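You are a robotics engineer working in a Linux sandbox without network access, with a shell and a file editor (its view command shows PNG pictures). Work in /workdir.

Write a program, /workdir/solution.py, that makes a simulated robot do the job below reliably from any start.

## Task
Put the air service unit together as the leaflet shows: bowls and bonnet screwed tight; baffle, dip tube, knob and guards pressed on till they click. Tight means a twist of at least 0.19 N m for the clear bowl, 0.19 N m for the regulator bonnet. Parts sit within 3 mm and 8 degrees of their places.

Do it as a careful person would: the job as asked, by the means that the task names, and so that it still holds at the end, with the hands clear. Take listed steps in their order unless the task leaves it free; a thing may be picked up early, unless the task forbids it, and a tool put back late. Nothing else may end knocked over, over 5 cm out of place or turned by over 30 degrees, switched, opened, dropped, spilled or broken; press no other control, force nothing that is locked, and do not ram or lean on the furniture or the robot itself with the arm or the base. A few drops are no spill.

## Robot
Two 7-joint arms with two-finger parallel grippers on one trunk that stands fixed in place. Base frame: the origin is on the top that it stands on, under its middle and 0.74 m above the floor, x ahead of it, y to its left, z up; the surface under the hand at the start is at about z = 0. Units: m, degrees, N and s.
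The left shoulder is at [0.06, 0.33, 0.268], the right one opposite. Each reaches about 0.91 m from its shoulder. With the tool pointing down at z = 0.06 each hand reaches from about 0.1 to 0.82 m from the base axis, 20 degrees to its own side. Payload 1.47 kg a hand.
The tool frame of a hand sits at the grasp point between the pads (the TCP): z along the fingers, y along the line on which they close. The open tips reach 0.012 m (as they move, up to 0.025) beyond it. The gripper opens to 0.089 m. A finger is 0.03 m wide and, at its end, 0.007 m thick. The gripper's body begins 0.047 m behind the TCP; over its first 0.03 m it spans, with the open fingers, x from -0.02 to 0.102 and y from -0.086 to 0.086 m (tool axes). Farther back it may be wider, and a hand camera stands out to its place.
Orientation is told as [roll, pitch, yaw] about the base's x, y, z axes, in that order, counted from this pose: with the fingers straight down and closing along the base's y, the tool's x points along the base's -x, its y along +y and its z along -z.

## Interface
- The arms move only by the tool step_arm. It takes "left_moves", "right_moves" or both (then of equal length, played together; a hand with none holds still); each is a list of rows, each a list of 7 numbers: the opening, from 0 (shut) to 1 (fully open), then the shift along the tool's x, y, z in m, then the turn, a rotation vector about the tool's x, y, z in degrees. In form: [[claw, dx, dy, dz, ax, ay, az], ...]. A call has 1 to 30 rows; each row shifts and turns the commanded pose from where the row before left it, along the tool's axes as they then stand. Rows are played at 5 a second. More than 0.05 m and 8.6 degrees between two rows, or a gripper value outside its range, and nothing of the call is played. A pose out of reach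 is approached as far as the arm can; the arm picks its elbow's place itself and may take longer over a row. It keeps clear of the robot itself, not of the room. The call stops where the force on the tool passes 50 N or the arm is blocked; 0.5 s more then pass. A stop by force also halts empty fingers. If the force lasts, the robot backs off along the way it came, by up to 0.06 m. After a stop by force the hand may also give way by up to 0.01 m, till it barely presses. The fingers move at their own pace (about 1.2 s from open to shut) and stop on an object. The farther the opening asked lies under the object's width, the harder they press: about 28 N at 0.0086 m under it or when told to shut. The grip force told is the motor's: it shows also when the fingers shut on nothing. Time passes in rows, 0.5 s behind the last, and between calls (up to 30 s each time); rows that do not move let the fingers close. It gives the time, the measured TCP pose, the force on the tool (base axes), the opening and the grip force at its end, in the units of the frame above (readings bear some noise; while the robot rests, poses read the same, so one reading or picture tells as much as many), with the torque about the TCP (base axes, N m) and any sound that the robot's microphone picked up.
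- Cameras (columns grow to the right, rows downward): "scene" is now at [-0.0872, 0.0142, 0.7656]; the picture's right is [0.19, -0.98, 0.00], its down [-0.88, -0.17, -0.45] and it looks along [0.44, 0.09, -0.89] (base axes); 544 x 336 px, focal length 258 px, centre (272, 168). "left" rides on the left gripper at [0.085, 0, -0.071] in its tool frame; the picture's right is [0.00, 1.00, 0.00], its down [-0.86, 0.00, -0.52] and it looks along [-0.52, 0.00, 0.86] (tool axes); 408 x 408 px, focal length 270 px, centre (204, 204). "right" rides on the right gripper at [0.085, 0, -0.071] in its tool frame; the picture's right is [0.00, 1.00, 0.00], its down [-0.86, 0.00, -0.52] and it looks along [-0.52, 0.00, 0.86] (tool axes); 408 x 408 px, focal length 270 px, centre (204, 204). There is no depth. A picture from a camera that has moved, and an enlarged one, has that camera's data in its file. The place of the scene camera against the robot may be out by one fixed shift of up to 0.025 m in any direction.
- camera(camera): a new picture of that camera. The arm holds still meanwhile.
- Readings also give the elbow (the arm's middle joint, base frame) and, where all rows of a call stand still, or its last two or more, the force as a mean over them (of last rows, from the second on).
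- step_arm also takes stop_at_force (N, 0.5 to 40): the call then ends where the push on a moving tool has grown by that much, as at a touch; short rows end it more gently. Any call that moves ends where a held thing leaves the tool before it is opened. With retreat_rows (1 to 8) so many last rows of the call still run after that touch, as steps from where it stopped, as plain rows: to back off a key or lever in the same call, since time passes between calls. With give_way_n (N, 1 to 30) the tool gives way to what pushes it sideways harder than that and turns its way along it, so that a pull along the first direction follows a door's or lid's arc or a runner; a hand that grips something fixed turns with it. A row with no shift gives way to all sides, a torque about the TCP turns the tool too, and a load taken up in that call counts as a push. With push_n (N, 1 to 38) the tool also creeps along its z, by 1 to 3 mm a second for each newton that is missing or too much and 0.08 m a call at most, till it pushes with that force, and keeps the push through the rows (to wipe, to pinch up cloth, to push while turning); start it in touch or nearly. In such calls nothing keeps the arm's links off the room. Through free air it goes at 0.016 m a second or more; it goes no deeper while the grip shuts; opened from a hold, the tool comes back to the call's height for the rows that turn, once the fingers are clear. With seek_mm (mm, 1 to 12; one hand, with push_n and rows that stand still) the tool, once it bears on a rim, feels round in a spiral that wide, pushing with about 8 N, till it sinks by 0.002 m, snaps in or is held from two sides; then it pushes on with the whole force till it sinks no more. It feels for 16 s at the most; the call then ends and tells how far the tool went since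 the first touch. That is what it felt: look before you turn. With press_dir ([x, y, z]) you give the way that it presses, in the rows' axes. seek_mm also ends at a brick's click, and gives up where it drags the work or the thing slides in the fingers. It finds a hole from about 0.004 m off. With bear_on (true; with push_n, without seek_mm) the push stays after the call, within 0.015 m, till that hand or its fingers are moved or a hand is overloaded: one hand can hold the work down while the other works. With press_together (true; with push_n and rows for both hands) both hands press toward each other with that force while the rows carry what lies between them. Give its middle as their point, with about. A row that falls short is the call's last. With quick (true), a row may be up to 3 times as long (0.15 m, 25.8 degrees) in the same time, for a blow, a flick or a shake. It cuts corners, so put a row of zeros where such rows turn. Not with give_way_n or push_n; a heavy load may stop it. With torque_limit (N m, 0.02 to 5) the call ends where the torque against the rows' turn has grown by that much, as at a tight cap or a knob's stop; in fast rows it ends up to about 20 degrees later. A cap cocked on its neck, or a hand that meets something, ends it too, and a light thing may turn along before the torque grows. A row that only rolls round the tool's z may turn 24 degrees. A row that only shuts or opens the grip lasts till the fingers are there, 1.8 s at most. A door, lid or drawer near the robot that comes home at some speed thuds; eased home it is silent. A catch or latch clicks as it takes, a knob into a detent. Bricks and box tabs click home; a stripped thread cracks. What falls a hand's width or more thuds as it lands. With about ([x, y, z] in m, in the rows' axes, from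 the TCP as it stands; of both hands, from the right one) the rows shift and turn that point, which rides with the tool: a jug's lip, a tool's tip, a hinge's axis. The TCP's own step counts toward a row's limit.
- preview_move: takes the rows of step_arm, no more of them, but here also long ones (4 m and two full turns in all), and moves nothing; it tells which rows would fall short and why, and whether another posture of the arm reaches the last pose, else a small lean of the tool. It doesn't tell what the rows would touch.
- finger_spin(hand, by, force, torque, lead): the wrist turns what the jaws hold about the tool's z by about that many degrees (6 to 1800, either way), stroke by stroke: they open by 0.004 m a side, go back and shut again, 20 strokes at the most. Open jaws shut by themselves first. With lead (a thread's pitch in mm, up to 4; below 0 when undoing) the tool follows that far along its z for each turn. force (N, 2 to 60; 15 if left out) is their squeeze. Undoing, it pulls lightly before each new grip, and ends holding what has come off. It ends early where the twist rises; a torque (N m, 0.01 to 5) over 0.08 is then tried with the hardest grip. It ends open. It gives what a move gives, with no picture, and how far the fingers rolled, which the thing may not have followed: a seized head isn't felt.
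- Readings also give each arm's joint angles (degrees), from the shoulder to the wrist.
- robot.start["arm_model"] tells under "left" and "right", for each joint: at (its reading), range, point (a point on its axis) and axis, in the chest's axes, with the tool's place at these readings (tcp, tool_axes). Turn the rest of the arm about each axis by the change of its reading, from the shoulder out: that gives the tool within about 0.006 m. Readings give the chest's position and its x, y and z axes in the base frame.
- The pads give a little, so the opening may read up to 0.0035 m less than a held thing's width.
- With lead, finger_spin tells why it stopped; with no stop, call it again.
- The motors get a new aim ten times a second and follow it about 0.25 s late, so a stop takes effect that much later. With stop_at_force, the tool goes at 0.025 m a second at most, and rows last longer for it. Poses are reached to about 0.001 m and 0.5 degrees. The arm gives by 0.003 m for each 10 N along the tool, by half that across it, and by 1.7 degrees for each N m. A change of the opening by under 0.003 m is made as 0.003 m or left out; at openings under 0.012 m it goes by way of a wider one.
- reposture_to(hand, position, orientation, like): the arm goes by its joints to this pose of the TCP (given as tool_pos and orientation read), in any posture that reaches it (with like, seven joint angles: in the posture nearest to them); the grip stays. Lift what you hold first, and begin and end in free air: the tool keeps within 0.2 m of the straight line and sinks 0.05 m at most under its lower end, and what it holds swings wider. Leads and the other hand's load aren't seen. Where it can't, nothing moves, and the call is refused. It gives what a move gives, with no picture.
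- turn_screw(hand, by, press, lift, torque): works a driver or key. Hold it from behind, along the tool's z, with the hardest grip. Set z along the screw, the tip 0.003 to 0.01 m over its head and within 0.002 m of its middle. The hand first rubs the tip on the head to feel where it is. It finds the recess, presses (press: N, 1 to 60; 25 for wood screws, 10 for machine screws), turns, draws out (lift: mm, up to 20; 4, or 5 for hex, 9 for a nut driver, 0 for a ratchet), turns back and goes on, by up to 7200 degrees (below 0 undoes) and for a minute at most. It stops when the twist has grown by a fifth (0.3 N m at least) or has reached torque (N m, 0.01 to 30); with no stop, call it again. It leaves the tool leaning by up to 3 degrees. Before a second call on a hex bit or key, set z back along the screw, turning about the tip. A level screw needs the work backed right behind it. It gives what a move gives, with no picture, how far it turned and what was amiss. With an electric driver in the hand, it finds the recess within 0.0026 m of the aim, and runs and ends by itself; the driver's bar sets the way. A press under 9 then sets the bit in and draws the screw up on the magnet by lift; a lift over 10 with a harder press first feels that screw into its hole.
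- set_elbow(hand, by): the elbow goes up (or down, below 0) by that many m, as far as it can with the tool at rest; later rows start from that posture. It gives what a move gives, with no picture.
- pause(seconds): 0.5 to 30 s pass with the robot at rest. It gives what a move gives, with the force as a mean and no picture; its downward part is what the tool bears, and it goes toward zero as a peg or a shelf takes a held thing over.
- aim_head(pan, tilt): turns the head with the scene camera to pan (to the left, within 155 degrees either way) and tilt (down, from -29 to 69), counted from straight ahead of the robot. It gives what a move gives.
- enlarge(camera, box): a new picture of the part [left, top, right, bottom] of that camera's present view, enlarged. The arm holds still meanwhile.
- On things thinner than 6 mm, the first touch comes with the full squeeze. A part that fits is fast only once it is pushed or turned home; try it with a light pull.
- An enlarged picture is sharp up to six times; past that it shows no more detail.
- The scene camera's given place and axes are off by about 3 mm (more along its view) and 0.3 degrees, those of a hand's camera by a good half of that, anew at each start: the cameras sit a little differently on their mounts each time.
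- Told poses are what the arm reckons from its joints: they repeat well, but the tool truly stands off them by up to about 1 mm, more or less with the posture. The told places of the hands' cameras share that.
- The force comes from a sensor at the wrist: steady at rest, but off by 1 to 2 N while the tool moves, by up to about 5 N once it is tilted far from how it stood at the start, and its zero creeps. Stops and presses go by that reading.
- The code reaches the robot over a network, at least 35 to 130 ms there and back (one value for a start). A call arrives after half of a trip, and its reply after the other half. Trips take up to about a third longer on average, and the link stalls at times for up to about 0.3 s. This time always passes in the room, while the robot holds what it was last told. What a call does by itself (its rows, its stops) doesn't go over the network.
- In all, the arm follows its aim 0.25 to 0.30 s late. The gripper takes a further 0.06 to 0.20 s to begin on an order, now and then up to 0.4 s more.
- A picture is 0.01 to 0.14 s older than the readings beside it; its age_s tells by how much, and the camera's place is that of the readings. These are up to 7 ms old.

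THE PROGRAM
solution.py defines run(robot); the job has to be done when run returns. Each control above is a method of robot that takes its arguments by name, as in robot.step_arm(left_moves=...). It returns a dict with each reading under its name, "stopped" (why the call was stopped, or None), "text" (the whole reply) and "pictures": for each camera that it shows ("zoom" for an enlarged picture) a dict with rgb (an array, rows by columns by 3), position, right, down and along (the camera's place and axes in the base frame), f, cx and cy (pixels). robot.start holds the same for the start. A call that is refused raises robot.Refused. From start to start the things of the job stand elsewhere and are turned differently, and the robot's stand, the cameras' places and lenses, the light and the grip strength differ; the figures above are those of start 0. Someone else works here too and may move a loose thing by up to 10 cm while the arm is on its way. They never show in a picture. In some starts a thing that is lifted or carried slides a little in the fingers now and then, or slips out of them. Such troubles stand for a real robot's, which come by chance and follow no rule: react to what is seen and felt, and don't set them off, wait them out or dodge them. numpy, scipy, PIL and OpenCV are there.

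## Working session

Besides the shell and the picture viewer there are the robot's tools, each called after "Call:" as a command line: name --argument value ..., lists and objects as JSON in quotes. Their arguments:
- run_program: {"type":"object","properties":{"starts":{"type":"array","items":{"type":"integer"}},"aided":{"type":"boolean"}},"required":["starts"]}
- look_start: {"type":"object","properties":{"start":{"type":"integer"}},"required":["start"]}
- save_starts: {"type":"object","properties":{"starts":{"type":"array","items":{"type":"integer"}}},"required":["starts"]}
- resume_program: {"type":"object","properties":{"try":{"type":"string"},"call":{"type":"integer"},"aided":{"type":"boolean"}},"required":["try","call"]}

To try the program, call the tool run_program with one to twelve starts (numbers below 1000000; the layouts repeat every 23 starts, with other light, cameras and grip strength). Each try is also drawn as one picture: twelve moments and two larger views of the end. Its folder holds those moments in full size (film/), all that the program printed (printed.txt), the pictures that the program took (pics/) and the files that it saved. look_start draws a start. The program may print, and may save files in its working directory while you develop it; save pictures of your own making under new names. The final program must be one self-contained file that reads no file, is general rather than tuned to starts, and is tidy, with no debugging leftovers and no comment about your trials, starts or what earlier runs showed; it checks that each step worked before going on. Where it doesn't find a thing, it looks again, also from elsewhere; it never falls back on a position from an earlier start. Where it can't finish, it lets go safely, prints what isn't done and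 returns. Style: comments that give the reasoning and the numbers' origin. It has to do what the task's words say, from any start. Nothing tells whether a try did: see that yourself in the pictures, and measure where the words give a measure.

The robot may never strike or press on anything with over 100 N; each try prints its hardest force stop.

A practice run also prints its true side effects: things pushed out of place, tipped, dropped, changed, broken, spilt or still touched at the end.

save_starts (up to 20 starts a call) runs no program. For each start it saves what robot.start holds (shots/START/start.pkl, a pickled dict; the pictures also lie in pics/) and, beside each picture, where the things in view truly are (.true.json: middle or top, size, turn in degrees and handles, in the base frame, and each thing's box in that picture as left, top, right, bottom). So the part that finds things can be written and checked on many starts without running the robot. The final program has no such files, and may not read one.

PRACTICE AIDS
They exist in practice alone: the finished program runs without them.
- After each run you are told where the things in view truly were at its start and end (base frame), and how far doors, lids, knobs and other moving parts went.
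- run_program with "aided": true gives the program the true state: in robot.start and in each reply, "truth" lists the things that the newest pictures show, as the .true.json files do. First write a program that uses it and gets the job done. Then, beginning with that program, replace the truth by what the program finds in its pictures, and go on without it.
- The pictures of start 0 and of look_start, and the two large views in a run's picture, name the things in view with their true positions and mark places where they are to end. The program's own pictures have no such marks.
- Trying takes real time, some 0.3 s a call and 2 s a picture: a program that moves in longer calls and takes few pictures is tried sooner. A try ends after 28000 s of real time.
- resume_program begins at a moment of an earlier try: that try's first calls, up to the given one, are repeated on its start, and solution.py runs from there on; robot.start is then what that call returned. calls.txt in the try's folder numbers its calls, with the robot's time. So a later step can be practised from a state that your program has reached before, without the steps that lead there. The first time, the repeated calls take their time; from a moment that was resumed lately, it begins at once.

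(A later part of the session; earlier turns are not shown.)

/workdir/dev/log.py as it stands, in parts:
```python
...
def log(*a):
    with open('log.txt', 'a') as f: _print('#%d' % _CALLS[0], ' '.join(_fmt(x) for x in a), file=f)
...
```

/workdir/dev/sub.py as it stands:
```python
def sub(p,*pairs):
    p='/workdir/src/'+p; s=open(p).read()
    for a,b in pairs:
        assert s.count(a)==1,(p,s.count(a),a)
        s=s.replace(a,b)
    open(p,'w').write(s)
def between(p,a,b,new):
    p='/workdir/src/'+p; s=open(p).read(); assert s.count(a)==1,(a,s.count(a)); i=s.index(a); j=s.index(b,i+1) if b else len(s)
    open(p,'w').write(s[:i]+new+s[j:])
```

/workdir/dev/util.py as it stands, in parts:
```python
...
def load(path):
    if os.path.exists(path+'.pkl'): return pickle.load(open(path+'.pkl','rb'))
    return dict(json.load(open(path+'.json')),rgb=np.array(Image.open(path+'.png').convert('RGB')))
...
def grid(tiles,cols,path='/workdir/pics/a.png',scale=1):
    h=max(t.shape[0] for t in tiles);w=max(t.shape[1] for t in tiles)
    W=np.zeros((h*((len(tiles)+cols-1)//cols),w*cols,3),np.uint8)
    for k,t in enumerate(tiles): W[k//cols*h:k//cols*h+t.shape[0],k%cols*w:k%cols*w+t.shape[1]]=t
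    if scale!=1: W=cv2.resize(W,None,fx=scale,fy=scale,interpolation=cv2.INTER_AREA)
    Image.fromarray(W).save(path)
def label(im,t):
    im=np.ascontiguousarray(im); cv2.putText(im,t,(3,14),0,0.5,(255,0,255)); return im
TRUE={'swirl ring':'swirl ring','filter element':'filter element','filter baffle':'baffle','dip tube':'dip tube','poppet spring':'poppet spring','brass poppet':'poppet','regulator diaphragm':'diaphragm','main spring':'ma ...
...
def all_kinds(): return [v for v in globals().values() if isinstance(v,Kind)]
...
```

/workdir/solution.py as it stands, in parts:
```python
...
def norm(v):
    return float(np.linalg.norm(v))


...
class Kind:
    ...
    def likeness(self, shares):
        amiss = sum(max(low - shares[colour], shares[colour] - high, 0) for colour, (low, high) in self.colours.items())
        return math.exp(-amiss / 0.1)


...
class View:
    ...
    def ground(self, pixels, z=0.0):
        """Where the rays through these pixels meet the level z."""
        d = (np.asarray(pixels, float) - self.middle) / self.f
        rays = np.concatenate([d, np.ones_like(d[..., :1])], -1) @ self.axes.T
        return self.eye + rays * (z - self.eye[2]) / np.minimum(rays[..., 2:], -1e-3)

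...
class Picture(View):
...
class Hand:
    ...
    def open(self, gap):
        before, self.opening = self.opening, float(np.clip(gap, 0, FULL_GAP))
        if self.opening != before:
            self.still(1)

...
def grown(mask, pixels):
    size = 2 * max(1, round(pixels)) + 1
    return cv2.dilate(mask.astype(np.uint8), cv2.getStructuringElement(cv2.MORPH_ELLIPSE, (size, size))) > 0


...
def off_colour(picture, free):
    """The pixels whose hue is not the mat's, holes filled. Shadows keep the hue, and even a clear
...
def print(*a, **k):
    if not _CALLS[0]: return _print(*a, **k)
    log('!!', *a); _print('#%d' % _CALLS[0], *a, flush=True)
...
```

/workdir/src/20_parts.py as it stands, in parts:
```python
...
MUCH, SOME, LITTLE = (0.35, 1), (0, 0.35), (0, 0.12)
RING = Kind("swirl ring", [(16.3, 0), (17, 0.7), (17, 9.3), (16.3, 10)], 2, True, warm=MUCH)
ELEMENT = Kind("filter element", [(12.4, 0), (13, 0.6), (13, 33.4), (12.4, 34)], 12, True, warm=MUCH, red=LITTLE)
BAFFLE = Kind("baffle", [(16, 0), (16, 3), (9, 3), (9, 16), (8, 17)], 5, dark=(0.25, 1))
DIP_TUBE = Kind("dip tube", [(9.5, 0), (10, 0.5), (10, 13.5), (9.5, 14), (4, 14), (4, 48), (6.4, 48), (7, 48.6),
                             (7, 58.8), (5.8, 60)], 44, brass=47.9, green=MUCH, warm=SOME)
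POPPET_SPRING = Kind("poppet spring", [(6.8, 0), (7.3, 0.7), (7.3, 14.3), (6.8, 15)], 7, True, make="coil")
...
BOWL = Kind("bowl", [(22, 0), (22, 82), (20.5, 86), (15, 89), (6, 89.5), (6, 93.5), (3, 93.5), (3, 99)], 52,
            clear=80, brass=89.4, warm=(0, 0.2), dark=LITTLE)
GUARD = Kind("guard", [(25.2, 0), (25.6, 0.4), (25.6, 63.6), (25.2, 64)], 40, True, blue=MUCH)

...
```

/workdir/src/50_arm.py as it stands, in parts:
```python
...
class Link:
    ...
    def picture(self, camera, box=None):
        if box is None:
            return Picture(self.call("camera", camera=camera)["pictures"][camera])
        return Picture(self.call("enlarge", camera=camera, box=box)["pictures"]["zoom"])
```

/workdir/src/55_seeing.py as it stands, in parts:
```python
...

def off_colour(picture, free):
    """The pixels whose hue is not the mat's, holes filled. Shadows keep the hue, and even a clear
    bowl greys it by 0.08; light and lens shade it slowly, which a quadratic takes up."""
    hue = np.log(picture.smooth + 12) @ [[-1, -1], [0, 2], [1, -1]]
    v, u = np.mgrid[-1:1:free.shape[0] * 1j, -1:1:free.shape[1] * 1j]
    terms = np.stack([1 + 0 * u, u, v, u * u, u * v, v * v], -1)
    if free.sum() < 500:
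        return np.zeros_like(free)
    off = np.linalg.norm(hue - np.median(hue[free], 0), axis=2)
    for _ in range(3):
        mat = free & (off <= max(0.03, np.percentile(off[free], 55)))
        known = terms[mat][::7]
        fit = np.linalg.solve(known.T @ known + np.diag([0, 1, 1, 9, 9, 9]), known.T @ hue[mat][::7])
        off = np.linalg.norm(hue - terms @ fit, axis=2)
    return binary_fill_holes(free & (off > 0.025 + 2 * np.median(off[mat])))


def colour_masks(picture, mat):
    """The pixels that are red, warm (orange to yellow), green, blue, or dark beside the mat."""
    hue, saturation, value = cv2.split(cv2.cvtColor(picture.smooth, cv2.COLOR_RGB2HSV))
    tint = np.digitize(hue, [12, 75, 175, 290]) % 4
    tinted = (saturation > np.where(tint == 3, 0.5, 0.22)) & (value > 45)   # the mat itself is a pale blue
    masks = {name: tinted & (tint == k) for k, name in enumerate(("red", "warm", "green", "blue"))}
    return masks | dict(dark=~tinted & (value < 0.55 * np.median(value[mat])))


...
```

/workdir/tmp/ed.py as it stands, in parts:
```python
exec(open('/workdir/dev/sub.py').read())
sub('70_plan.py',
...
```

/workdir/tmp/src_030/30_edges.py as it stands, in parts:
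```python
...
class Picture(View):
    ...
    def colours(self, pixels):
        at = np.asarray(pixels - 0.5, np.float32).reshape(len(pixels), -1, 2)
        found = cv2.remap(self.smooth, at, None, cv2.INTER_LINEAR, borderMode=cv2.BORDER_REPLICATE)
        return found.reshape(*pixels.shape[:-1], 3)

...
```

View /workdir/pics/a.png

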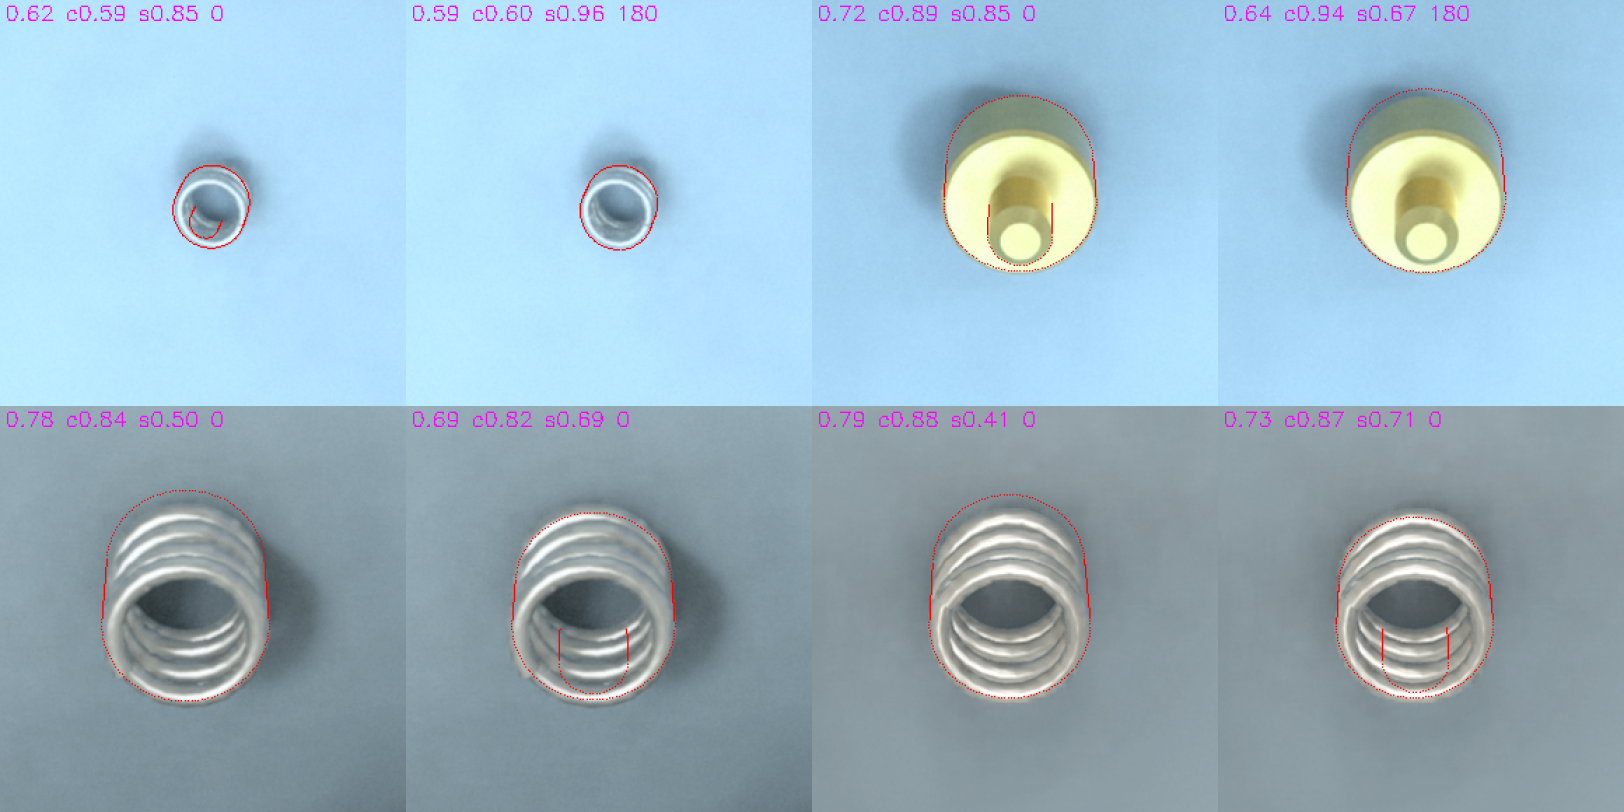

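```bash
cd /workdir && cat > tmp/wb.py <<'E'
exec(open('/workdir/solution.py').read()); exec(open('/workdir/dev/util.py').read())
K={k.name:k for k in all_kinds()}
rows=[]
def cm(smooth,mat,sat,bl):
    hue, saturation, value = cv2.split(cv2.cvtColor(smooth, cv2.COLOR_RGB2HSV))
    tint = np.digitize(hue, [12, 75, 175, 290]) % 4
    tinted = (saturation > np.where(tint == 3, bl, sat)) & (value > 45)
    masks = {name: tinted & (tint == k) for k, name in enumerate(("red", "warm", "green", "blue"))}
    return masks | dict(dark=~tinted & (value < 0.55 * np.median(value[mat])))
for f in sorted(glob.glob('/workdir/runs/02[789]*/b[0-9]*.pkl')+glob.glob('/workdir/runs/030*/b[0-9]*.pkl')):
    d=pickle.load(open(f,'rb')); tr=d['truth']; tr=(tr['things'] if isinstance(tr,dict) else tr) or []
    pic=Picture(d['told']); h,w=d['told']['rgb'].shape[:2]
    blob,free,mat=(np.unpackbits(d[k])[:h*w].reshape(h,w)>0 for k in ('blob','free','mat'))
    px=np.argwhere(blob).mean(0)[::-1]
    ts=[t for t in tr if t['name'] in TRUE and norm(np.array(t['centre'])-pic.ground(px,t['centre'][2]))<0.015]
    if not ts or 1-free[grown(blob,2)&~blob].mean()>0.3: continue
    m=np.median(pic.smooth[mat],0)
    sel=np.vstack([pic.smooth[blob][::max(1,blob.sum()//3000)]]).astype(np.float32)
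    rows.append((f[-20:-4],TRUE[ts[0]['name']],m,sel))
pickle.dump(rows,open('/workdir/tmp/wb.pkl','wb'))
M=np.array([r[2]/r[2][1] for r in rows]); print(len(rows),np.percentile(M,[0,5,50,95,100],axis=0).round(2))
E
python3 tmp/wb.py; cat > tmp/wb2.py <<'E'
exec(open('/workdir/solution.py').read()); exec(open('/workdir/dev/util.py').read())
K={k.name:k for k in all_kinds()}
rows=pickle.load(open('/workdir/tmp/wb.pkl','rb'))
def shares(sel,m,canon,sat,bl):
    if canon is not None: g=np.array(canon)*m[1]/m; sel=(sel*g).astype(np.float32); m=m*g
    hue, saturation, value = cv2.split(cv2.cvtColor(sel[None], cv2.COLOR_RGB2HSV))
    tint = np.digitize(hue, [12, 75, 175, 290]) % 4
    tinted = (saturation > np.where(tint == 3, bl, sat)) & (value > 45)
    masks = {name: tinted & (tint == k) for k, name in enumerate(("red", "warm", "green", "blue"))}
    return {k:v.mean() for k,v in (masks | dict(dark=~tinted & (value < 0.55 * m.max()))).items()}
for canon,sat,bl in ((None,.22,.5),((0.88,1,1.06),.22,.5),((0.9,1,1.05),.22,.5),((0.92,1,1.03),.22,.5)):
    print(canon,sat,bl)
    for name,k in K.items():
        S=[(shares(r[3],r[2],canon,sat,bl),r[0]) for r in rows if r[1]==name]
        L=sorted((round(k.likeness(s),2),f) for s,f in S)
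        print('  %-15s'%name,len(L),[l for l,f in L[:5]],' '.join('%s %.2f-%.2f'%(c,min(s[c] for s,_ in S),max(s[c] for s,_ in S)) for c in ('red','warm','green','blue','dark')))
E
python3 tmp/wb2.py
```

```text
1031 [[0.66 1.   1.01]
 [0.8  1.   1.02]
 [0.86 1.   1.08]
 [0.91 1.   1.13]
 [0.94 1.   1.27]]
None 0.22 0.5
  swirl ring      66 [0.19, 1.0, 1.0, 1.0, 1.0] red 0.00-0.00 warm 0.18-0.92 green 0.00-0.00 blue 0.00-0.00 dark 0.00-0.11
  filter element  65 [1.0, 1.0, 1.0, 1.0, 1.0] red 0.00-0.00 warm 0.73-0.92 green 0.00-0.00 blue 0.00-0.00 dark 0.00-0.18
  baffle          84 [0.87, 0.89, 0.99, 1.0, 1.0] red 0.00-0.00 warm 0.00-0.00 green 0.00-0.00 blue 0.00-0.01 dark 0.24-1.00
  dip tube        88 [0.2, 0.27, 0.5, 0.7, 0.71] red 0.00-0.00 warm 0.06-0.48 green 0.22-0.81 blue 0.00-0.05 dark 0.00-0.16
  poppet spring   87 [0.95, 1.0, 1.0, 1.0, 1.0] red 0.00-0.00 warm 0.00-0.00 green 0.00-0.00 blue 0.00-0.02 dark 0.09-0.54
  poppet          60 [0.26, 0.5, 0.99, 1.0, 1.0] red 0.00-0.00 warm 0.08-0.91 green 0.00-0.15 blue 0.00-0.00 dark 0.00-0.11
  diaphragm       96 [1.0, 1.0, 1.0, 1.0, 1.0] red 0.00-0.00 warm 0.00-0.01 green 0.00-0.00 blue 0.00-0.00 dark 0.31-1.00
  main spring     53 [1.0, 1.0, 1.0, 1.0, 1.0] red 0.56-0.93 warm 0.00-0.00 green 0.00-0.00 blue 0.00-0.00 dark 0.00-0.33
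  spring button   59 [1.0, 1.0, 1.0, 1.0, 1.0] red 0.00-0.00 warm 0.00-0.00 green 0.00-0.00 blue 0.00-0.00 dark 0.00-0.10
  bonnet          72 [0.55, 1.0, 1.0, 1.0, 1.0] red 0.00-0.00 warm 0.00-0.00 green 0.00-0.00 blue 0.00-0.08 dark 0.68-0.99
  knob            79 [1.0, 1.0, 1.0, 1.0, 1.0] red 0.00-0.01 warm 0.81-0.95 green 0.00-0.00 blue 0.00-0.00 dark 0.00-0.11
  bowl            113 [0.71, 1.0, 1.0, 1.0, 1.0] red 0.00-0.00 warm 0.00-0.10 green 0.00-0.05 blue 0.00-0.00 dark 0.00-0.04
  guard           109 [0.29, 1.0, 1.0, 1.0, 1.0] red 0.00-0.00 warm 0.00-0.00 green 0.00-0.00 blue 0.23-0.94 dark 0.01-0.61
(0.88, 1, 1.06) 0.22 0.5
  swirl ring      66 [1.0, 1.0, 1.0, 1.0, 1.0] red 0.00-0.00 warm 0.51-0.92 green 0.00-0.00 blue 0.00-0.00 dark 0.01-0.11
  filter element  65 [1.0, 1.0, 1.0, 1.0, 1.0] red 0.00-0.00 warm 0.76-0.94 green 0.00-0.00 blue 0.00-0.00 dark 0.00-0.13
  baffle          84 [0.77, 0.8, 0.94, 1.0, 1.0] red 0.00-0.00 warm 0.00-0.00 green 0.00-0.00 blue 0.00-0.00 dark 0.22-1.00
  dip tube        88 [0.26, 0.33, 0.41, 0.71, 0.71] red 0.00-0.00 warm 0.07-0.48 green 0.24-0.81 blue 0.00-0.00 dark 0.00-0.15
  poppet spring   87 [1.0, 1.0, 1.0, 1.0, 1.0] red 0.00-0.00 warm 0.00-0.02 green 0.00-0.00 blue 0.00-0.00 dark 0.10-0.53
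  poppet          60 [1.0, 1.0, 1.0, 1.0, 1.0] red 0.00-0.00 warm 0.14-0.91 green 0.00-0.00 blue 0.00-0.00 dark 0.00-0.10
  diaphragm       96 [0.05, 0.09, 1.0, 1.0, 1.0] red 0.00-0.00 warm 0.00-0.33 green 0.00-0.00 blue 0.00-0.00 dark 0.30-1.00
  main spring     53 [1.0, 1.0, 1.0, 1.0, 1.0] red 0.60-0.94 warm 0.00-0.00 green 0.00-0.00 blue 0.00-0.00 dark 0.00-0.32
  spring button   59 [0.11, 1.0, 1.0, 1.0, 1.0] red 0.00-0.00 warm 0.00-0.24 green 0.00-0.00 blue 0.00-0.00 dark 0.00-0.10
  bonnet          72 [1.0, 1.0, 1.0, 1.0, 1.0] red 0.00-0.00 warm 0.00-0.01 green 0.00-0.00 blue 0.00-0.00 dark 0.66-0.99
  knob            79 [1.0, 1.0, 1.0, 1.0, 1.0] red 0.00-0.00 warm 0.81-0.96 green 0.00-0.00 blue 0.00-0.00 dark 0.00-0.11
  bowl            113 [0.85, 1.0, 1.0, 1.0, 1.0] red 0.00-0.00 warm 0.00-0.11 green 0.00-0.04 blue 0.00-0.00 dark 0.00-0.04
  guard           109 [0.31, 1.0, 1.0, 1.0, 1.0] red 0.00-0.00 warm 0.00-0.00 green 0.00-0.00 blue 0.23-0.93 dark 0.01-0.61
(0.9, 1, 1.05) 0.22 0.5
  swirl ring      66 [1.0, 1.0, 1.0, 1.0, 1.0] red 0.00-0.00 warm 0.83-0.93 green 0.00-0.00 blue 0.00-0.00 dark 0.01-0.11
  filter element  65 [1.0, 1.0, 1.0, 1.0, 1.0] red 0.00-0.00 warm 0.76-0.94 green 0.00-0.00 blue 0.00-0.00 dark 0.00-0.12
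  baffle          84 [0.7, 0.73, 0.78, 0.85, 1.0] red 0.00-0.00 warm 0.00-0.00 green 0.00-0.00 blue 0.00-0.00 dark 0.21-1.00
  dip tube        88 [0.25, 0.33, 0.38, 0.69, 0.7] red 0.00-0.00 warm 0.07-0.49 green 0.24-0.80 blue 0.00-0.00 dark 0.00-0.14
  poppet spring   87 [0.79, 1.0, 1.0, 1.0, 1.0] red 0.00-0.00 warm 0.00-0.04 green 0.00-0.00 blue 0.00-0.00 dark 0.10-0.53
  poppet          60 [1.0, 1.0, 1.0, 1.0, 1.0] red 0.00-0.00 warm 0.16-0.92 green 0.00-0.00 blue 0.00-0.00 dark 0.00-0.10
  diaphragm       96 [0.04, 0.07, 0.95, 1.0, 1.0] red 0.00-0.00 warm 0.00-0.35 green 0.00-0.00 blue 0.00-0.00 dark 0.27-1.00
  main spring     53 [1.0, 1.0, 1.0, 1.0, 1.0] red 0.61-0.94 warm 0.00-0.00 green 0.00-0.00 blue 0.00-0.00 dark 0.00-0.31
  spring button   59 [0.0, 1.0, 1.0, 1.0, 1.0] red 0.00-0.00 warm 0.00-0.67 green 0.00-0.00 blue 0.00-0.00 dark 0.00-0.10
  bonnet          72 [1.0, 1.0, 1.0, 1.0, 1.0] red 0.00-0.00 warm 0.00-0.01 green 0.00-0.00 blue 0.00-0.00 dark 0.64-0.99
  knob            79 [1.0, 1.0, 1.0, 1.0, 1.0] red 0.00-0.00 warm 0.81-0.96 green 0.00-0.00 blue 0.00-0.00 dark 0.00-0.11
  bowl            113 [0.92, 1.0, 1.0, 1.0, 1.0] red 0.00-0.00 warm 0.00-0.11 green 0.00-0.03 blue 0.00-0.00 dark 0.00-0.04
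  guard           109 [0.27, 1.0, 1.0, 1.0, 1.0] red 0.00-0.00 warm 0.00-0.00 green 0.00-0.00 blue 0.22-0.92 dark 0.01-0.62
(0.92, 1, 1.03) 0.22 0.5
  swirl ring      66 [1.0, 1.0, 1.0, 1.0, 1.0] red 0.00-0.00 warm 0.84-0.93 green 0.00-0.00 blue 0.00-0.00 dark 0.00-0.11
  filter element  65 [1.0, 1.0, 1.0, 1.0, 1.0] red 0.00-0.00 warm 0.77-0.95 green 0.00-0.00 blue 0.00-0.00 dark 0.00-0.12
  baffle          84 [0.59, 0.65, 0.65, 0.66, 0.99] red 0.00-0.00 warm 0.00-0.00 green 0.00-0.00 blue 0.00-0.00 dark 0.20-0.99
  dip tube        88 [0.23, 0.35, 0.36, 0.66, 0.67] red 0.00-0.00 warm 0.07-0.50 green 0.24-0.79 blue 0.00-0.00 dark 0.00-0.14
  poppet spring   87 [0.24, 0.25, 0.36, 0.45, 0.48] red 0.00-0.00 warm 0.00-0.16 green 0.00-0.00 blue 0.00-0.00 dark 0.09-0.52
  poppet          60 [1.0, 1.0, 1.0, 1.0, 1.0] red 0.00-0.00 warm 0.19-0.92 green 0.00-0.00 blue 0.00-0.00 dark 0.00-0.10
  diaphragm       96 [0.03, 0.03, 0.04, 0.05, 0.08] red 0.00-0.00 warm 0.00-0.38 green 0.00-0.00 blue 0.00-0.00 dark 0.21-1.00
  main spring     53 [1.0, 1.0, 1.0, 1.0, 1.0] red 0.62-0.94 warm 0.00-0.00 green 0.00-0.00 blue 0.00-0.00 dark 0.00-0.31
  spring button   59 [0.0, 0.0, 0.01, 0.02, 0.79] red 0.00-0.00 warm 0.00-0.71 green 0.00-0.00 blue 0.00-0.00 dark 0.00-0.09
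  bonnet          72 [1.0, 1.0, 1.0, 1.0, 1.0] red 0.00-0.00 warm 0.00-0.02 green 0.00-0.00 blue 0.00-0.00 dark 0.62-0.99
  knob            79 [1.0, 1.0, 1.0, 1.0, 1.0] red 0.00-0.00 warm 0.81-0.96 green 0.00-0.00 blue 0.00-0.00 dark 0.00-0.11
  bowl            113 [1.0, 1.0, 1.0, 1.0, 1.0] red 0.00-0.00 warm 0.00-0.11 green 0.00-0.02 blue 0.00-0.00 dark 0.00-0.04
  guard           109 [0.25, 0.65, 0.94, 1.0, 1.0] red 0.00-0.00 warm 0.00-0.00 green 0.00-0.00 blue 0.21-0.91 dark 0.01-0.62
```

```bash
cd /workdir && cat > tmp/wb3.py <<'E'
exec(open('/workdir/tmp/wb2.py').read().split('for canon,sat')[0].replace('g=np.array(canon)*m[1]/m;','g=(np.array(canon[:3])*m[1]/m)**canon[3];'))
for canon,sat,bl in (((0.86,1,1.08,1),.22,.5),((0.86,1,1.08,.7),.22,.5),((0.88,1,1.06,.6),.22,.45),((0.88,1,1.06,1),.27,.45),((0.88,1,1.06,.7),.25,.42),((0.9,1,1.05,.7),.27,.4)):
    print(canon,sat,bl)
    for name,k in K.items():
        S=[(shares(r[3],r[2],canon,sat,bl),r[0]) for r in rows if r[1]==name]
        L=sorted((round(k.likeness(s),2),f) for s,f in S)
        if L[0][0]<0.95 or name in('poppet','swirl ring'): print('  %-15s'%name,[l for l,f in L[:4]],L[0][1],' '.join('%s %.2f-%.2f'%(c,min(s[c] for s,_ in S),max(s[c] for s,_ in S)) for c in ('warm','green','blue','dark')))
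E
python3 tmp/wb3.py
```

```text
(0.86, 1, 1.08, 1) 0.22 0.5
  swirl ring      [0.27, 1.0, 1.0, 1.0] /027_start7/b062 warm 0.22-0.92 green 0.00-0.00 blue 0.00-0.00 dark 0.01-0.11
  baffle          [0.84, 0.88, 1.0, 1.0] /029_start0/b062 warm 0.00-0.00 green 0.00-0.00 blue 0.00-0.00 dark 0.23-1.00
  dip tube        [0.28, 0.32, 0.44, 0.73] /029_start5/b263 warm 0.07-0.48 green 0.23-0.81 blue 0.00-0.00 dark 0.00-0.15
  poppet          [1.0, 1.0, 1.0, 1.0] /027_start0/b071 warm 0.12-0.90 green 0.00-0.00 blue 0.00-0.00 dark 0.00-0.11
  diaphragm       [0.13, 0.14, 1.0, 1.0] 027_start12/b075 warm 0.00-0.23 green 0.00-0.00 blue 0.00-0.00 dark 0.33-1.00
  bowl            [0.78, 1.0, 1.0, 1.0] /029_start5/b666 warm 0.00-0.10 green 0.00-0.05 blue 0.00-0.00 dark 0.00-0.04
  guard           [0.39, 1.0, 1.0, 1.0] 030_start10/b648 warm 0.00-0.00 green 0.00-0.00 blue 0.26-0.93 dark 0.01-0.59
(0.86, 1, 1.08, 0.7) 0.22 0.5
  swirl ring      [0.24, 1.0, 1.0, 1.0] /027_start7/b062 warm 0.21-0.92 green 0.00-0.00 blue 0.00-0.00 dark 0.01-0.11
  baffle          [0.86, 0.89, 1.0, 1.0] /029_start0/b062 warm 0.00-0.00 green 0.00-0.00 blue 0.00-0.00 dark 0.23-1.00
  dip tube        [0.27, 0.3, 0.46, 0.73] /029_start5/b263 warm 0.07-0.48 green 0.23-0.81 blue 0.00-0.00 dark 0.00-0.15
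  poppet          [0.95, 0.99, 1.0, 1.0] 027_start12/b300 warm 0.13-0.91 green 0.00-0.03 blue 0.00-0.00 dark 0.00-0.11
  bowl            [0.76, 1.0, 1.0, 1.0] /029_start5/b666 warm 0.00-0.10 green 0.00-0.05 blue 0.00-0.00 dark 0.00-0.04
  guard           [0.34, 1.0, 1.0, 1.0] 030_start10/b648 warm 0.00-0.00 green 0.00-0.00 blue 0.24-0.93 dark 0.01-0.60
(0.88, 1, 1.06, 0.6) 0.22 0.45
  swirl ring      [0.29, 1.0, 1.0, 1.0] /027_start7/b062 warm 0.22-0.92 green 0.00-0.00 blue 0.00-0.00 dark 0.01-0.11
  baffle          [0.83, 0.86, 0.96, 1.0] /029_start0/b062 warm 0.00-0.00 green 0.00-0.00 blue 0.00-0.00 dark 0.23-1.00
  dip tube        [0.26, 0.3, 0.44, 0.71] /029_start5/b263 warm 0.07-0.48 green 0.23-0.82 blue 0.00-0.01 dark 0.00-0.15
  poppet          [0.74, 0.98, 1.0, 1.0] 027_start12/b300 warm 0.14-0.91 green 0.00-0.05 blue 0.00-0.00 dark 0.00-0.10
  bowl            [0.81, 1.0, 1.0, 1.0] /029_start5/b666 warm 0.00-0.10 green 0.00-0.04 blue 0.00-0.00 dark 0.00-0.04
  guard           [0.52, 1.0, 1.0, 1.0] 030_start10/b648 warm 0.00-0.00 green 0.00-0.00 blue 0.28-0.94 dark 0.01-0.58
(0.88, 1, 1.06, 1) 0.27 0.45
  swirl ring      [0.23, 0.38, 1.0, 1.0] /027_start7/b062 warm 0.20-0.92 green 0.00-0.00 blue 0.00-0.00 dark 0.01-0.11
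  baffle          [0.77, 0.8, 0.94, 1.0] /029_start0/b062 warm 0.00-0.00 green 0.00-0.00 blue 0.00-0.00 dark 0.22-1.00
  dip tube        [0.23, 0.33, 0.47, 0.75] /029_start5/b263 warm 0.07-0.48 green 0.24-0.75 blue 0.00-0.00 dark 0.00-0.15
  poppet          [1.0, 1.0, 1.0, 1.0] /027_start0/b071 warm 0.11-0.89 green 0.00-0.00 blue 0.00-0.00 dark 0.00-0.11
  diaphragm       [0.54, 1.0, 1.0, 1.0] 027_start12/b358 warm 0.00-0.08 green 0.00-0.00 blue 0.00-0.00 dark 0.30-1.00
  guard           [0.55, 1.0, 1.0, 1.0] 030_start10/b648 warm 0.00-0.00 green 0.00-0.00 blue 0.29-0.94 dark 0.01-0.57
(0.88, 1, 1.06, 0.7) 0.25 0.42
  swirl ring      [0.23, 1.0, 1.0, 1.0] /027_start7/b062 warm 0.20-0.92 green 0.00-0.00 blue 0.00-0.00 dark 0.01-0.11
  baffle          [0.82, 0.85, 0.96, 1.0] /029_start0/b062 warm 0.00-0.00 green 0.00-0.00 blue 0.00-0.00 dark 0.23-1.00
  dip tube        [0.27, 0.31, 0.47, 0.73] /029_start5/b263 warm 0.07-0.48 green 0.23-0.78 blue 0.00-0.02 dark 0.00-0.15
  poppet          [1.0, 1.0, 1.0, 1.0] /027_start0/b071 warm 0.12-0.90 green 0.00-0.00 blue 0.00-0.00 dark 0.00-0.10
  bowl            [0.93, 1.0, 1.0, 1.0] /029_start5/b666 warm 0.00-0.10 green 0.00-0.03 blue 0.00-0.00 dark 0.00-0.04
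  guard           [0.83, 1.0, 1.0, 1.0] 030_start10/b648 warm 0.00-0.00 green 0.00-0.00 blue 0.33-0.95 dark 0.01-0.54
(0.9, 1, 1.05, 0.7) 0.27 0.4
  swirl ring      [0.22, 1.0, 1.0, 1.0] /027_start7/b062 warm 0.20-0.92 green 0.00-0.00 blue 0.00-0.00 dark 0.01-0.11
  baffle          [0.78, 0.82, 0.84, 0.95] /029_start0/b062 warm 0.00-0.00 green 0.00-0.00 blue 0.00-0.00 dark 0.22-1.00
  dip tube        [0.18, 0.31, 0.48, 0.73] /029_start5/b263 warm 0.06-0.48 green 0.23-0.75 blue 0.00-0.02 dark 0.00-0.15
  poppet          [1.0, 1.0, 1.0, 1.0] /027_start0/b071 warm 0.12-0.90 green 0.00-0.00 blue 0.00-0.00 dark 0.00-0.10
```

```bash
cd /workdir && cat > tmp/p.py <<'E'
exec(open('/workdir/dev/sub.py').read())
sub('55_seeing.py',
('''    """The pixels that are red, warm (orange to yellow), green, blue, or dark beside the mat."""
    hue, saturation, value = cv2.split(cv2.cvtColor(picture.smooth, cv2.COLOR_RGB2HSV))
''','''    """The pixels that are red, warm (orange to yellow), green, blue, or dark beside the mat. The
    mat's pale blue shows the camera's colour cast; the rest of how it varies comes from the light."""
    seen = np.median(picture.smooth[mat], 0) + 1
    balanced = picture.smooth * (np.float32([0.86, 1, 1.08]) * seen[1] / seen) ** 0.7
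    hue, saturation, value = cv2.split(cv2.cvtColor(balanced, cv2.COLOR_RGB2HSV))
'''),
('np.where(tint == 3, 0.5, 0.22)) & (value > 45)   # the mat itself is a pale blue','np.where(tint == 3, 0.46, 0.22)) & (value > 45)'))
sub('20_parts.py',
('(16.3, 10)], 2, True, warm=MUCH)','(16.3, 10)], 2, True, warm=(0.2, 1))'),
('(8, 17)], 5, dark=(0.25, 1))','(8, 17)], 5, dark=(0.2, 1))'),
('brass=47.9, green=MUCH, warm=SOME)','brass=47.9, green=(0.2, 1), warm=(0, 0.5))'),
('warm=(0, 0.2), dark=LITTLE)','warm=(0, 0.2), green=(0, 0.05), dark=LITTLE)'),
('40, True, blue=MUCH)','40, True, blue=(0.25, 1))'))
E
python3 tmp/p.py; ./build.sh dev/log.py && (python3 dev/t_rec.py '030_start1*' '030_start[2468]' '027_start1[23]' > tmp/after.txt &  python3 dev/t_rec.py '029_*' '027_start7' > tmp/after2.txt; wait); cat tmp/after.txt tmp/after2.txt | sed 's/np.float64//g' | cut -c1-400; ./build.sh dev/log.py dev/e15.py
```

```text
2307 solution.py
030_start11/b072 dip tube 0.82 cut 0.39 reject ok
030_start11/b087 dip tube 0.69 cut 0.39 reject ok
030_start18/b536 bowl 0.82 cut 0.40 reject ok
/030_start4/b253 main spring 0.94 cut 0.00 ACCEPT ?
/030_start6/b141 baffle 0.87 cut 0.00 ACCEPT WRONG filter baffle 6mm tilt 180
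027_start12/b068 None 0.00 cut 0.01 reject ?
027_start12/b069 poppet 0.34 cut 0.00 reject WRONG spring button 118mm tilt 0
027_start12/b071 guard 0.68 cut 0.00 reject WRONG bowl guard 15mm tilt 90
027_start12/b074 poppet 0.62 cut 0.00 reject WRONG poppet spring 2mm tilt 0
027_start12/b076 None 0.00 cut 0.00 reject ?
027_start12/b077 bowl 0.33 cut 0.00 reject WRONG main spring 31mm tilt 0
027_start12/b081 bowl 0.49 cut 0.42 reject WRONG dip tube 219mm tilt 94
027_start12/b084 spring button 0.47 cut 0.01 reject WRONG poppet spring 47mm tilt 0
027_start12/b085 bowl 0.29 cut 0.25 reject WRONG main spring 41mm tilt 0
027_start12/b093 bowl 0.68 cut 0.26 reject WRONG spring button 64mm tilt 0
027_start12/b094 bowl 0.57 cut 0.19 reject WRONG spring button 91mm tilt 0
027_start12/b228 spring button 0.61 cut 0.43 reject WRONG main spring 32mm tilt 0
027_start12/b345 None 0.00 cut 0.41 reject ?
027_start12/b346 None 0.00 cut 0.43 reject ?
027_start12/b347 main spring 0.63 cut 0.23 reject WRONG main spring 9mm tilt 0
027_start12/b349 poppet spring -0.23 cut 0.00 reject WRONG spring button 145mm tilt 0
027_start12/b353 bowl 0.48 cut 0.00 reject WRONG dip tube 52mm tilt 0
027_start12/b477 None 0.00 cut 0.31 reject ?
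027_start12/b485 None 0.00 cut 0.27 reject ?
027_start12/b674 guard 0.96 cut 0.15 ACCEPT ?
027_start12/b699 guard 0.98 cut 0.00 ACCEPT ?
027_start13/b070 spring button 0.85 cut 0.00 ACCEPT WRONG regulator bonnet 26mm tilt 100
027_start13/b579 guard 0.97 cut 0.00 ACCEPT ?
027_start13/b597 guard 0.94 cut 0.00 ACCEPT ?
420 [((0.76), 'baffle'), ((0.76), 'main spring'), ((0.77), 'poppet spring'), ((0.78), 'knob'), ((0.79), 'poppet spring'), ((0.79), 'poppet spring'), ((0.8), 'baffle'), ((0.81), 'diaphragm'), ((0.81), 'poppet spring'), ((0.81), 'poppet spring'), ((0.81), 'poppet spring'), ((0.82), 'bowl')]
/029_start0/b086 bowl 0.75 cut 0.12 reject ok
029_start11/b073 dip tube 0.84 cut 0.37 reject ok
029_start11/b088 dip tube 0.68 cut 0.39 reject ok
029_start14/b071 None 0.00 cut 0.00 reject ?
029_start14/b073 None 0.00 cut 0.00 reject ?
029_start14/b082 poppet spring -0.14 cut 0.00 reject WRONG clear bowl 112mm tilt 90
029_start14/b825 guard 0.97 cut 0.00 ACCEPT ?
029_start16/b067 None 0.00 cut 0.39 reject ?
029_start16/b718 guard 0.97 cut 0.00 ACCEPT ?
029_start18/b222 dip tube 0.50 cut 0.45 reject ok
/029_start5/b076 bowl 0.79 cut 0.26 reject ok
/027_start7/b626 None 0.00 cut 0.65 reject ?
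/027_start7/b629 None 0.00 cut 0.78 reject ?
/027_start7/b630 None 0.00 cut 0.80 reject ?
/027_start7/b639 guard 0.75 cut 0.33 reject ok
493 [((0.76), 'bowl'), ((0.76), 'guard'), ((0.77), 'bowl'), ((0.78), 'bowl'), ((0.78), 'poppet spring'), ((0.79), 'guard'), ((0.79), 'poppet spring'), ((0.8), 'bowl'), ((0.8), 'poppet'), ((0.82), 'bowl'), ((0.82), 'bowl'), ((0.82), 'bowl')]
2348 solution.py
```

```bash
cd /workdir && cat > tmp/vb.py <<'E'
exec(open('/workdir/solution.py').read()); exec(open('/workdir/dev/util.py').read())
tiles=[]
for f in sys.argv[1:]:
    d=pickle.load(open('/workdir/runs/%s.pkl'%f,'rb')); pic=Picture(d['told']); h,w=d['told']['rgb'].shape[:2]
    blob,free,mat=(np.unpackbits(d[k])[:h*w].reshape(h,w)>0 for k in ('blob','free','mat'))
    im=pic.rgb.copy(); im[blob^grown(blob,1)]=(255,0,0); im[~free]//=2
    marks=off_colour(pic,free); im[marks^grown(marks,1)]=(0,160,0)
    print(f,(pic.rgb[mat]>=254).mean(0).round(2),np.median(pic.rgb[mat],0))
    tiles.append(label(im,f[-12:]))
grid(tiles,5,scale=0.7)
E
python3 tmp/vb.py 027_start12/b{068,069,071,074,076,077,084,347,349} 027_start13/b070
```

```text
027_start12/b068 [0. 0. 0.] [164. 197. 219.]
027_start12/b069 [0. 0. 0.] [152. 183. 203.]
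027_start12/b071 [0.   0.   0.58] [142. 210. 254.]
027_start12/b074 [0.  0.  0.7] [145. 212. 255.]
027_start12/b076 [0.   0.   0.82] [150. 221. 255.]
027_start12/b077 [0.   0.   0.82] [151. 221. 255.]
027_start12/b084 [0.   0.   0.29] [136. 200. 249.]
027_start12/b347 [0.   0.   0.82] [156. 228. 255.]
027_start12/b349 [0.   0.   0.56] [144. 212. 254.]
027_start13/b070 [0. 0. 0.] [144. 165. 177.]
```

View /workdir/pics/a.png

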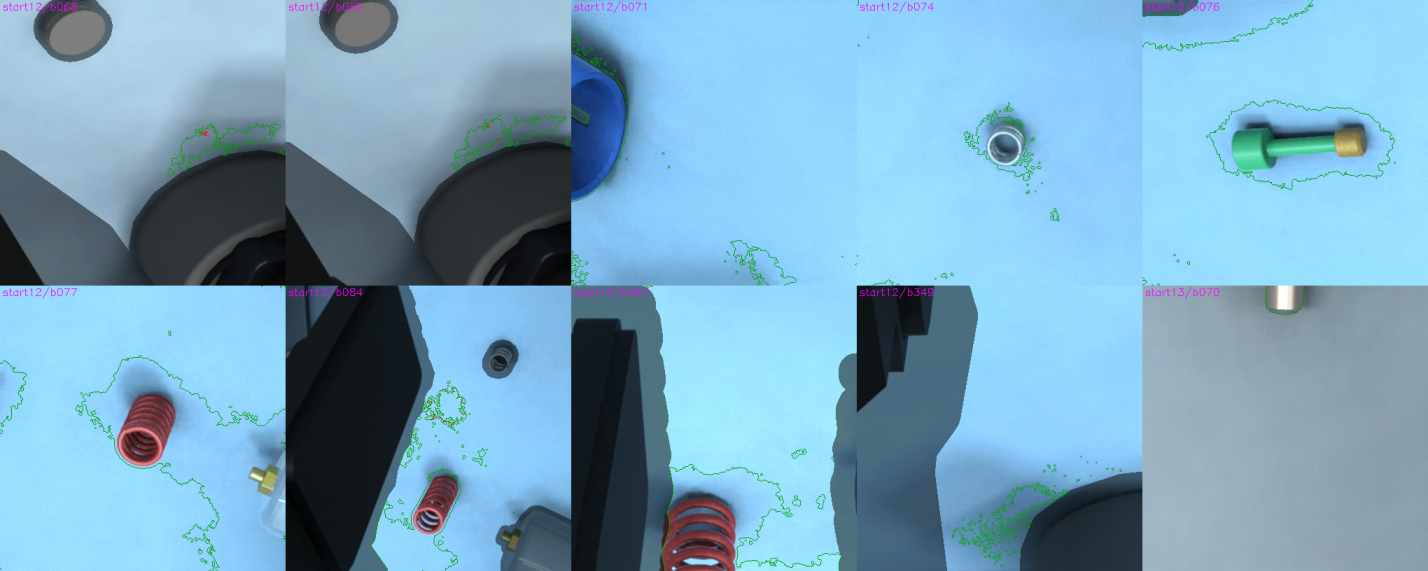

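```bash
cd /workdir && cat > tmp/p.py <<'E'
exec(open('/workdir/dev/sub.py').read())
sub('55_seeing.py',
('''def off_colour(picture, free):''','''def unclipped(picture, free):
    """The picture with its blue put back where bright light has run it into the top of its range:
    the pixels just under the top show how much blue goes with the mat's green."""
    red, green, blue = cv2.split(picture.smooth)
    bright = free & (blue > 215) & (blue < 248)
    if bright.sum() > 200:
        blue = np.where(blue < 248, blue, np.maximum(blue, green * np.median(blue[bright] / (green[bright] + 1e-3))))
    return cv2.merge([red, green, blue])


def off_colour(picture, free):'''),
('hue = np.log(picture.smooth + 12)','hue = np.log(unclipped(picture, free) + 12)'),
('''    seen = np.median(picture.smooth[mat], 0) + 1
    balanced = picture.smooth * (''','''    colours = unclipped(picture, mat)
    seen = np.median(colours[mat], 0) + 1
    balanced = colours * ('''))
E
python3 tmp/p.py; ./build.sh dev/log.py; python3 tmp/vb.py 027_start12/b{073,300,071,074,076,077,084,347,349,075}
```

```text
2318 solution.py
027_start12/b073 [0.   0.   0.43] [137. 203. 253.]
027_start12/b300 [0.   0.   0.16] [123. 184. 231.]
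027_start12/b071 [0.   0.   0.58] [142. 210. 254.]
027_start12/b074 [0.  0.  0.7] [145. 212. 255.]
027_start12/b076 [0.   0.   0.82] [150. 221. 255.]
027_start12/b077 [0.   0.   0.82] [151. 221. 255.]
027_start12/b084 [0.   0.   0.29] [136. 200. 249.]
027_start12/b347 [0.   0.   0.82] [156. 228. 255.]
027_start12/b349 [0.   0.   0.56] [144. 212. 254.]
027_start12/b075 [0.   0.   0.23] [132. 192. 238.]
```

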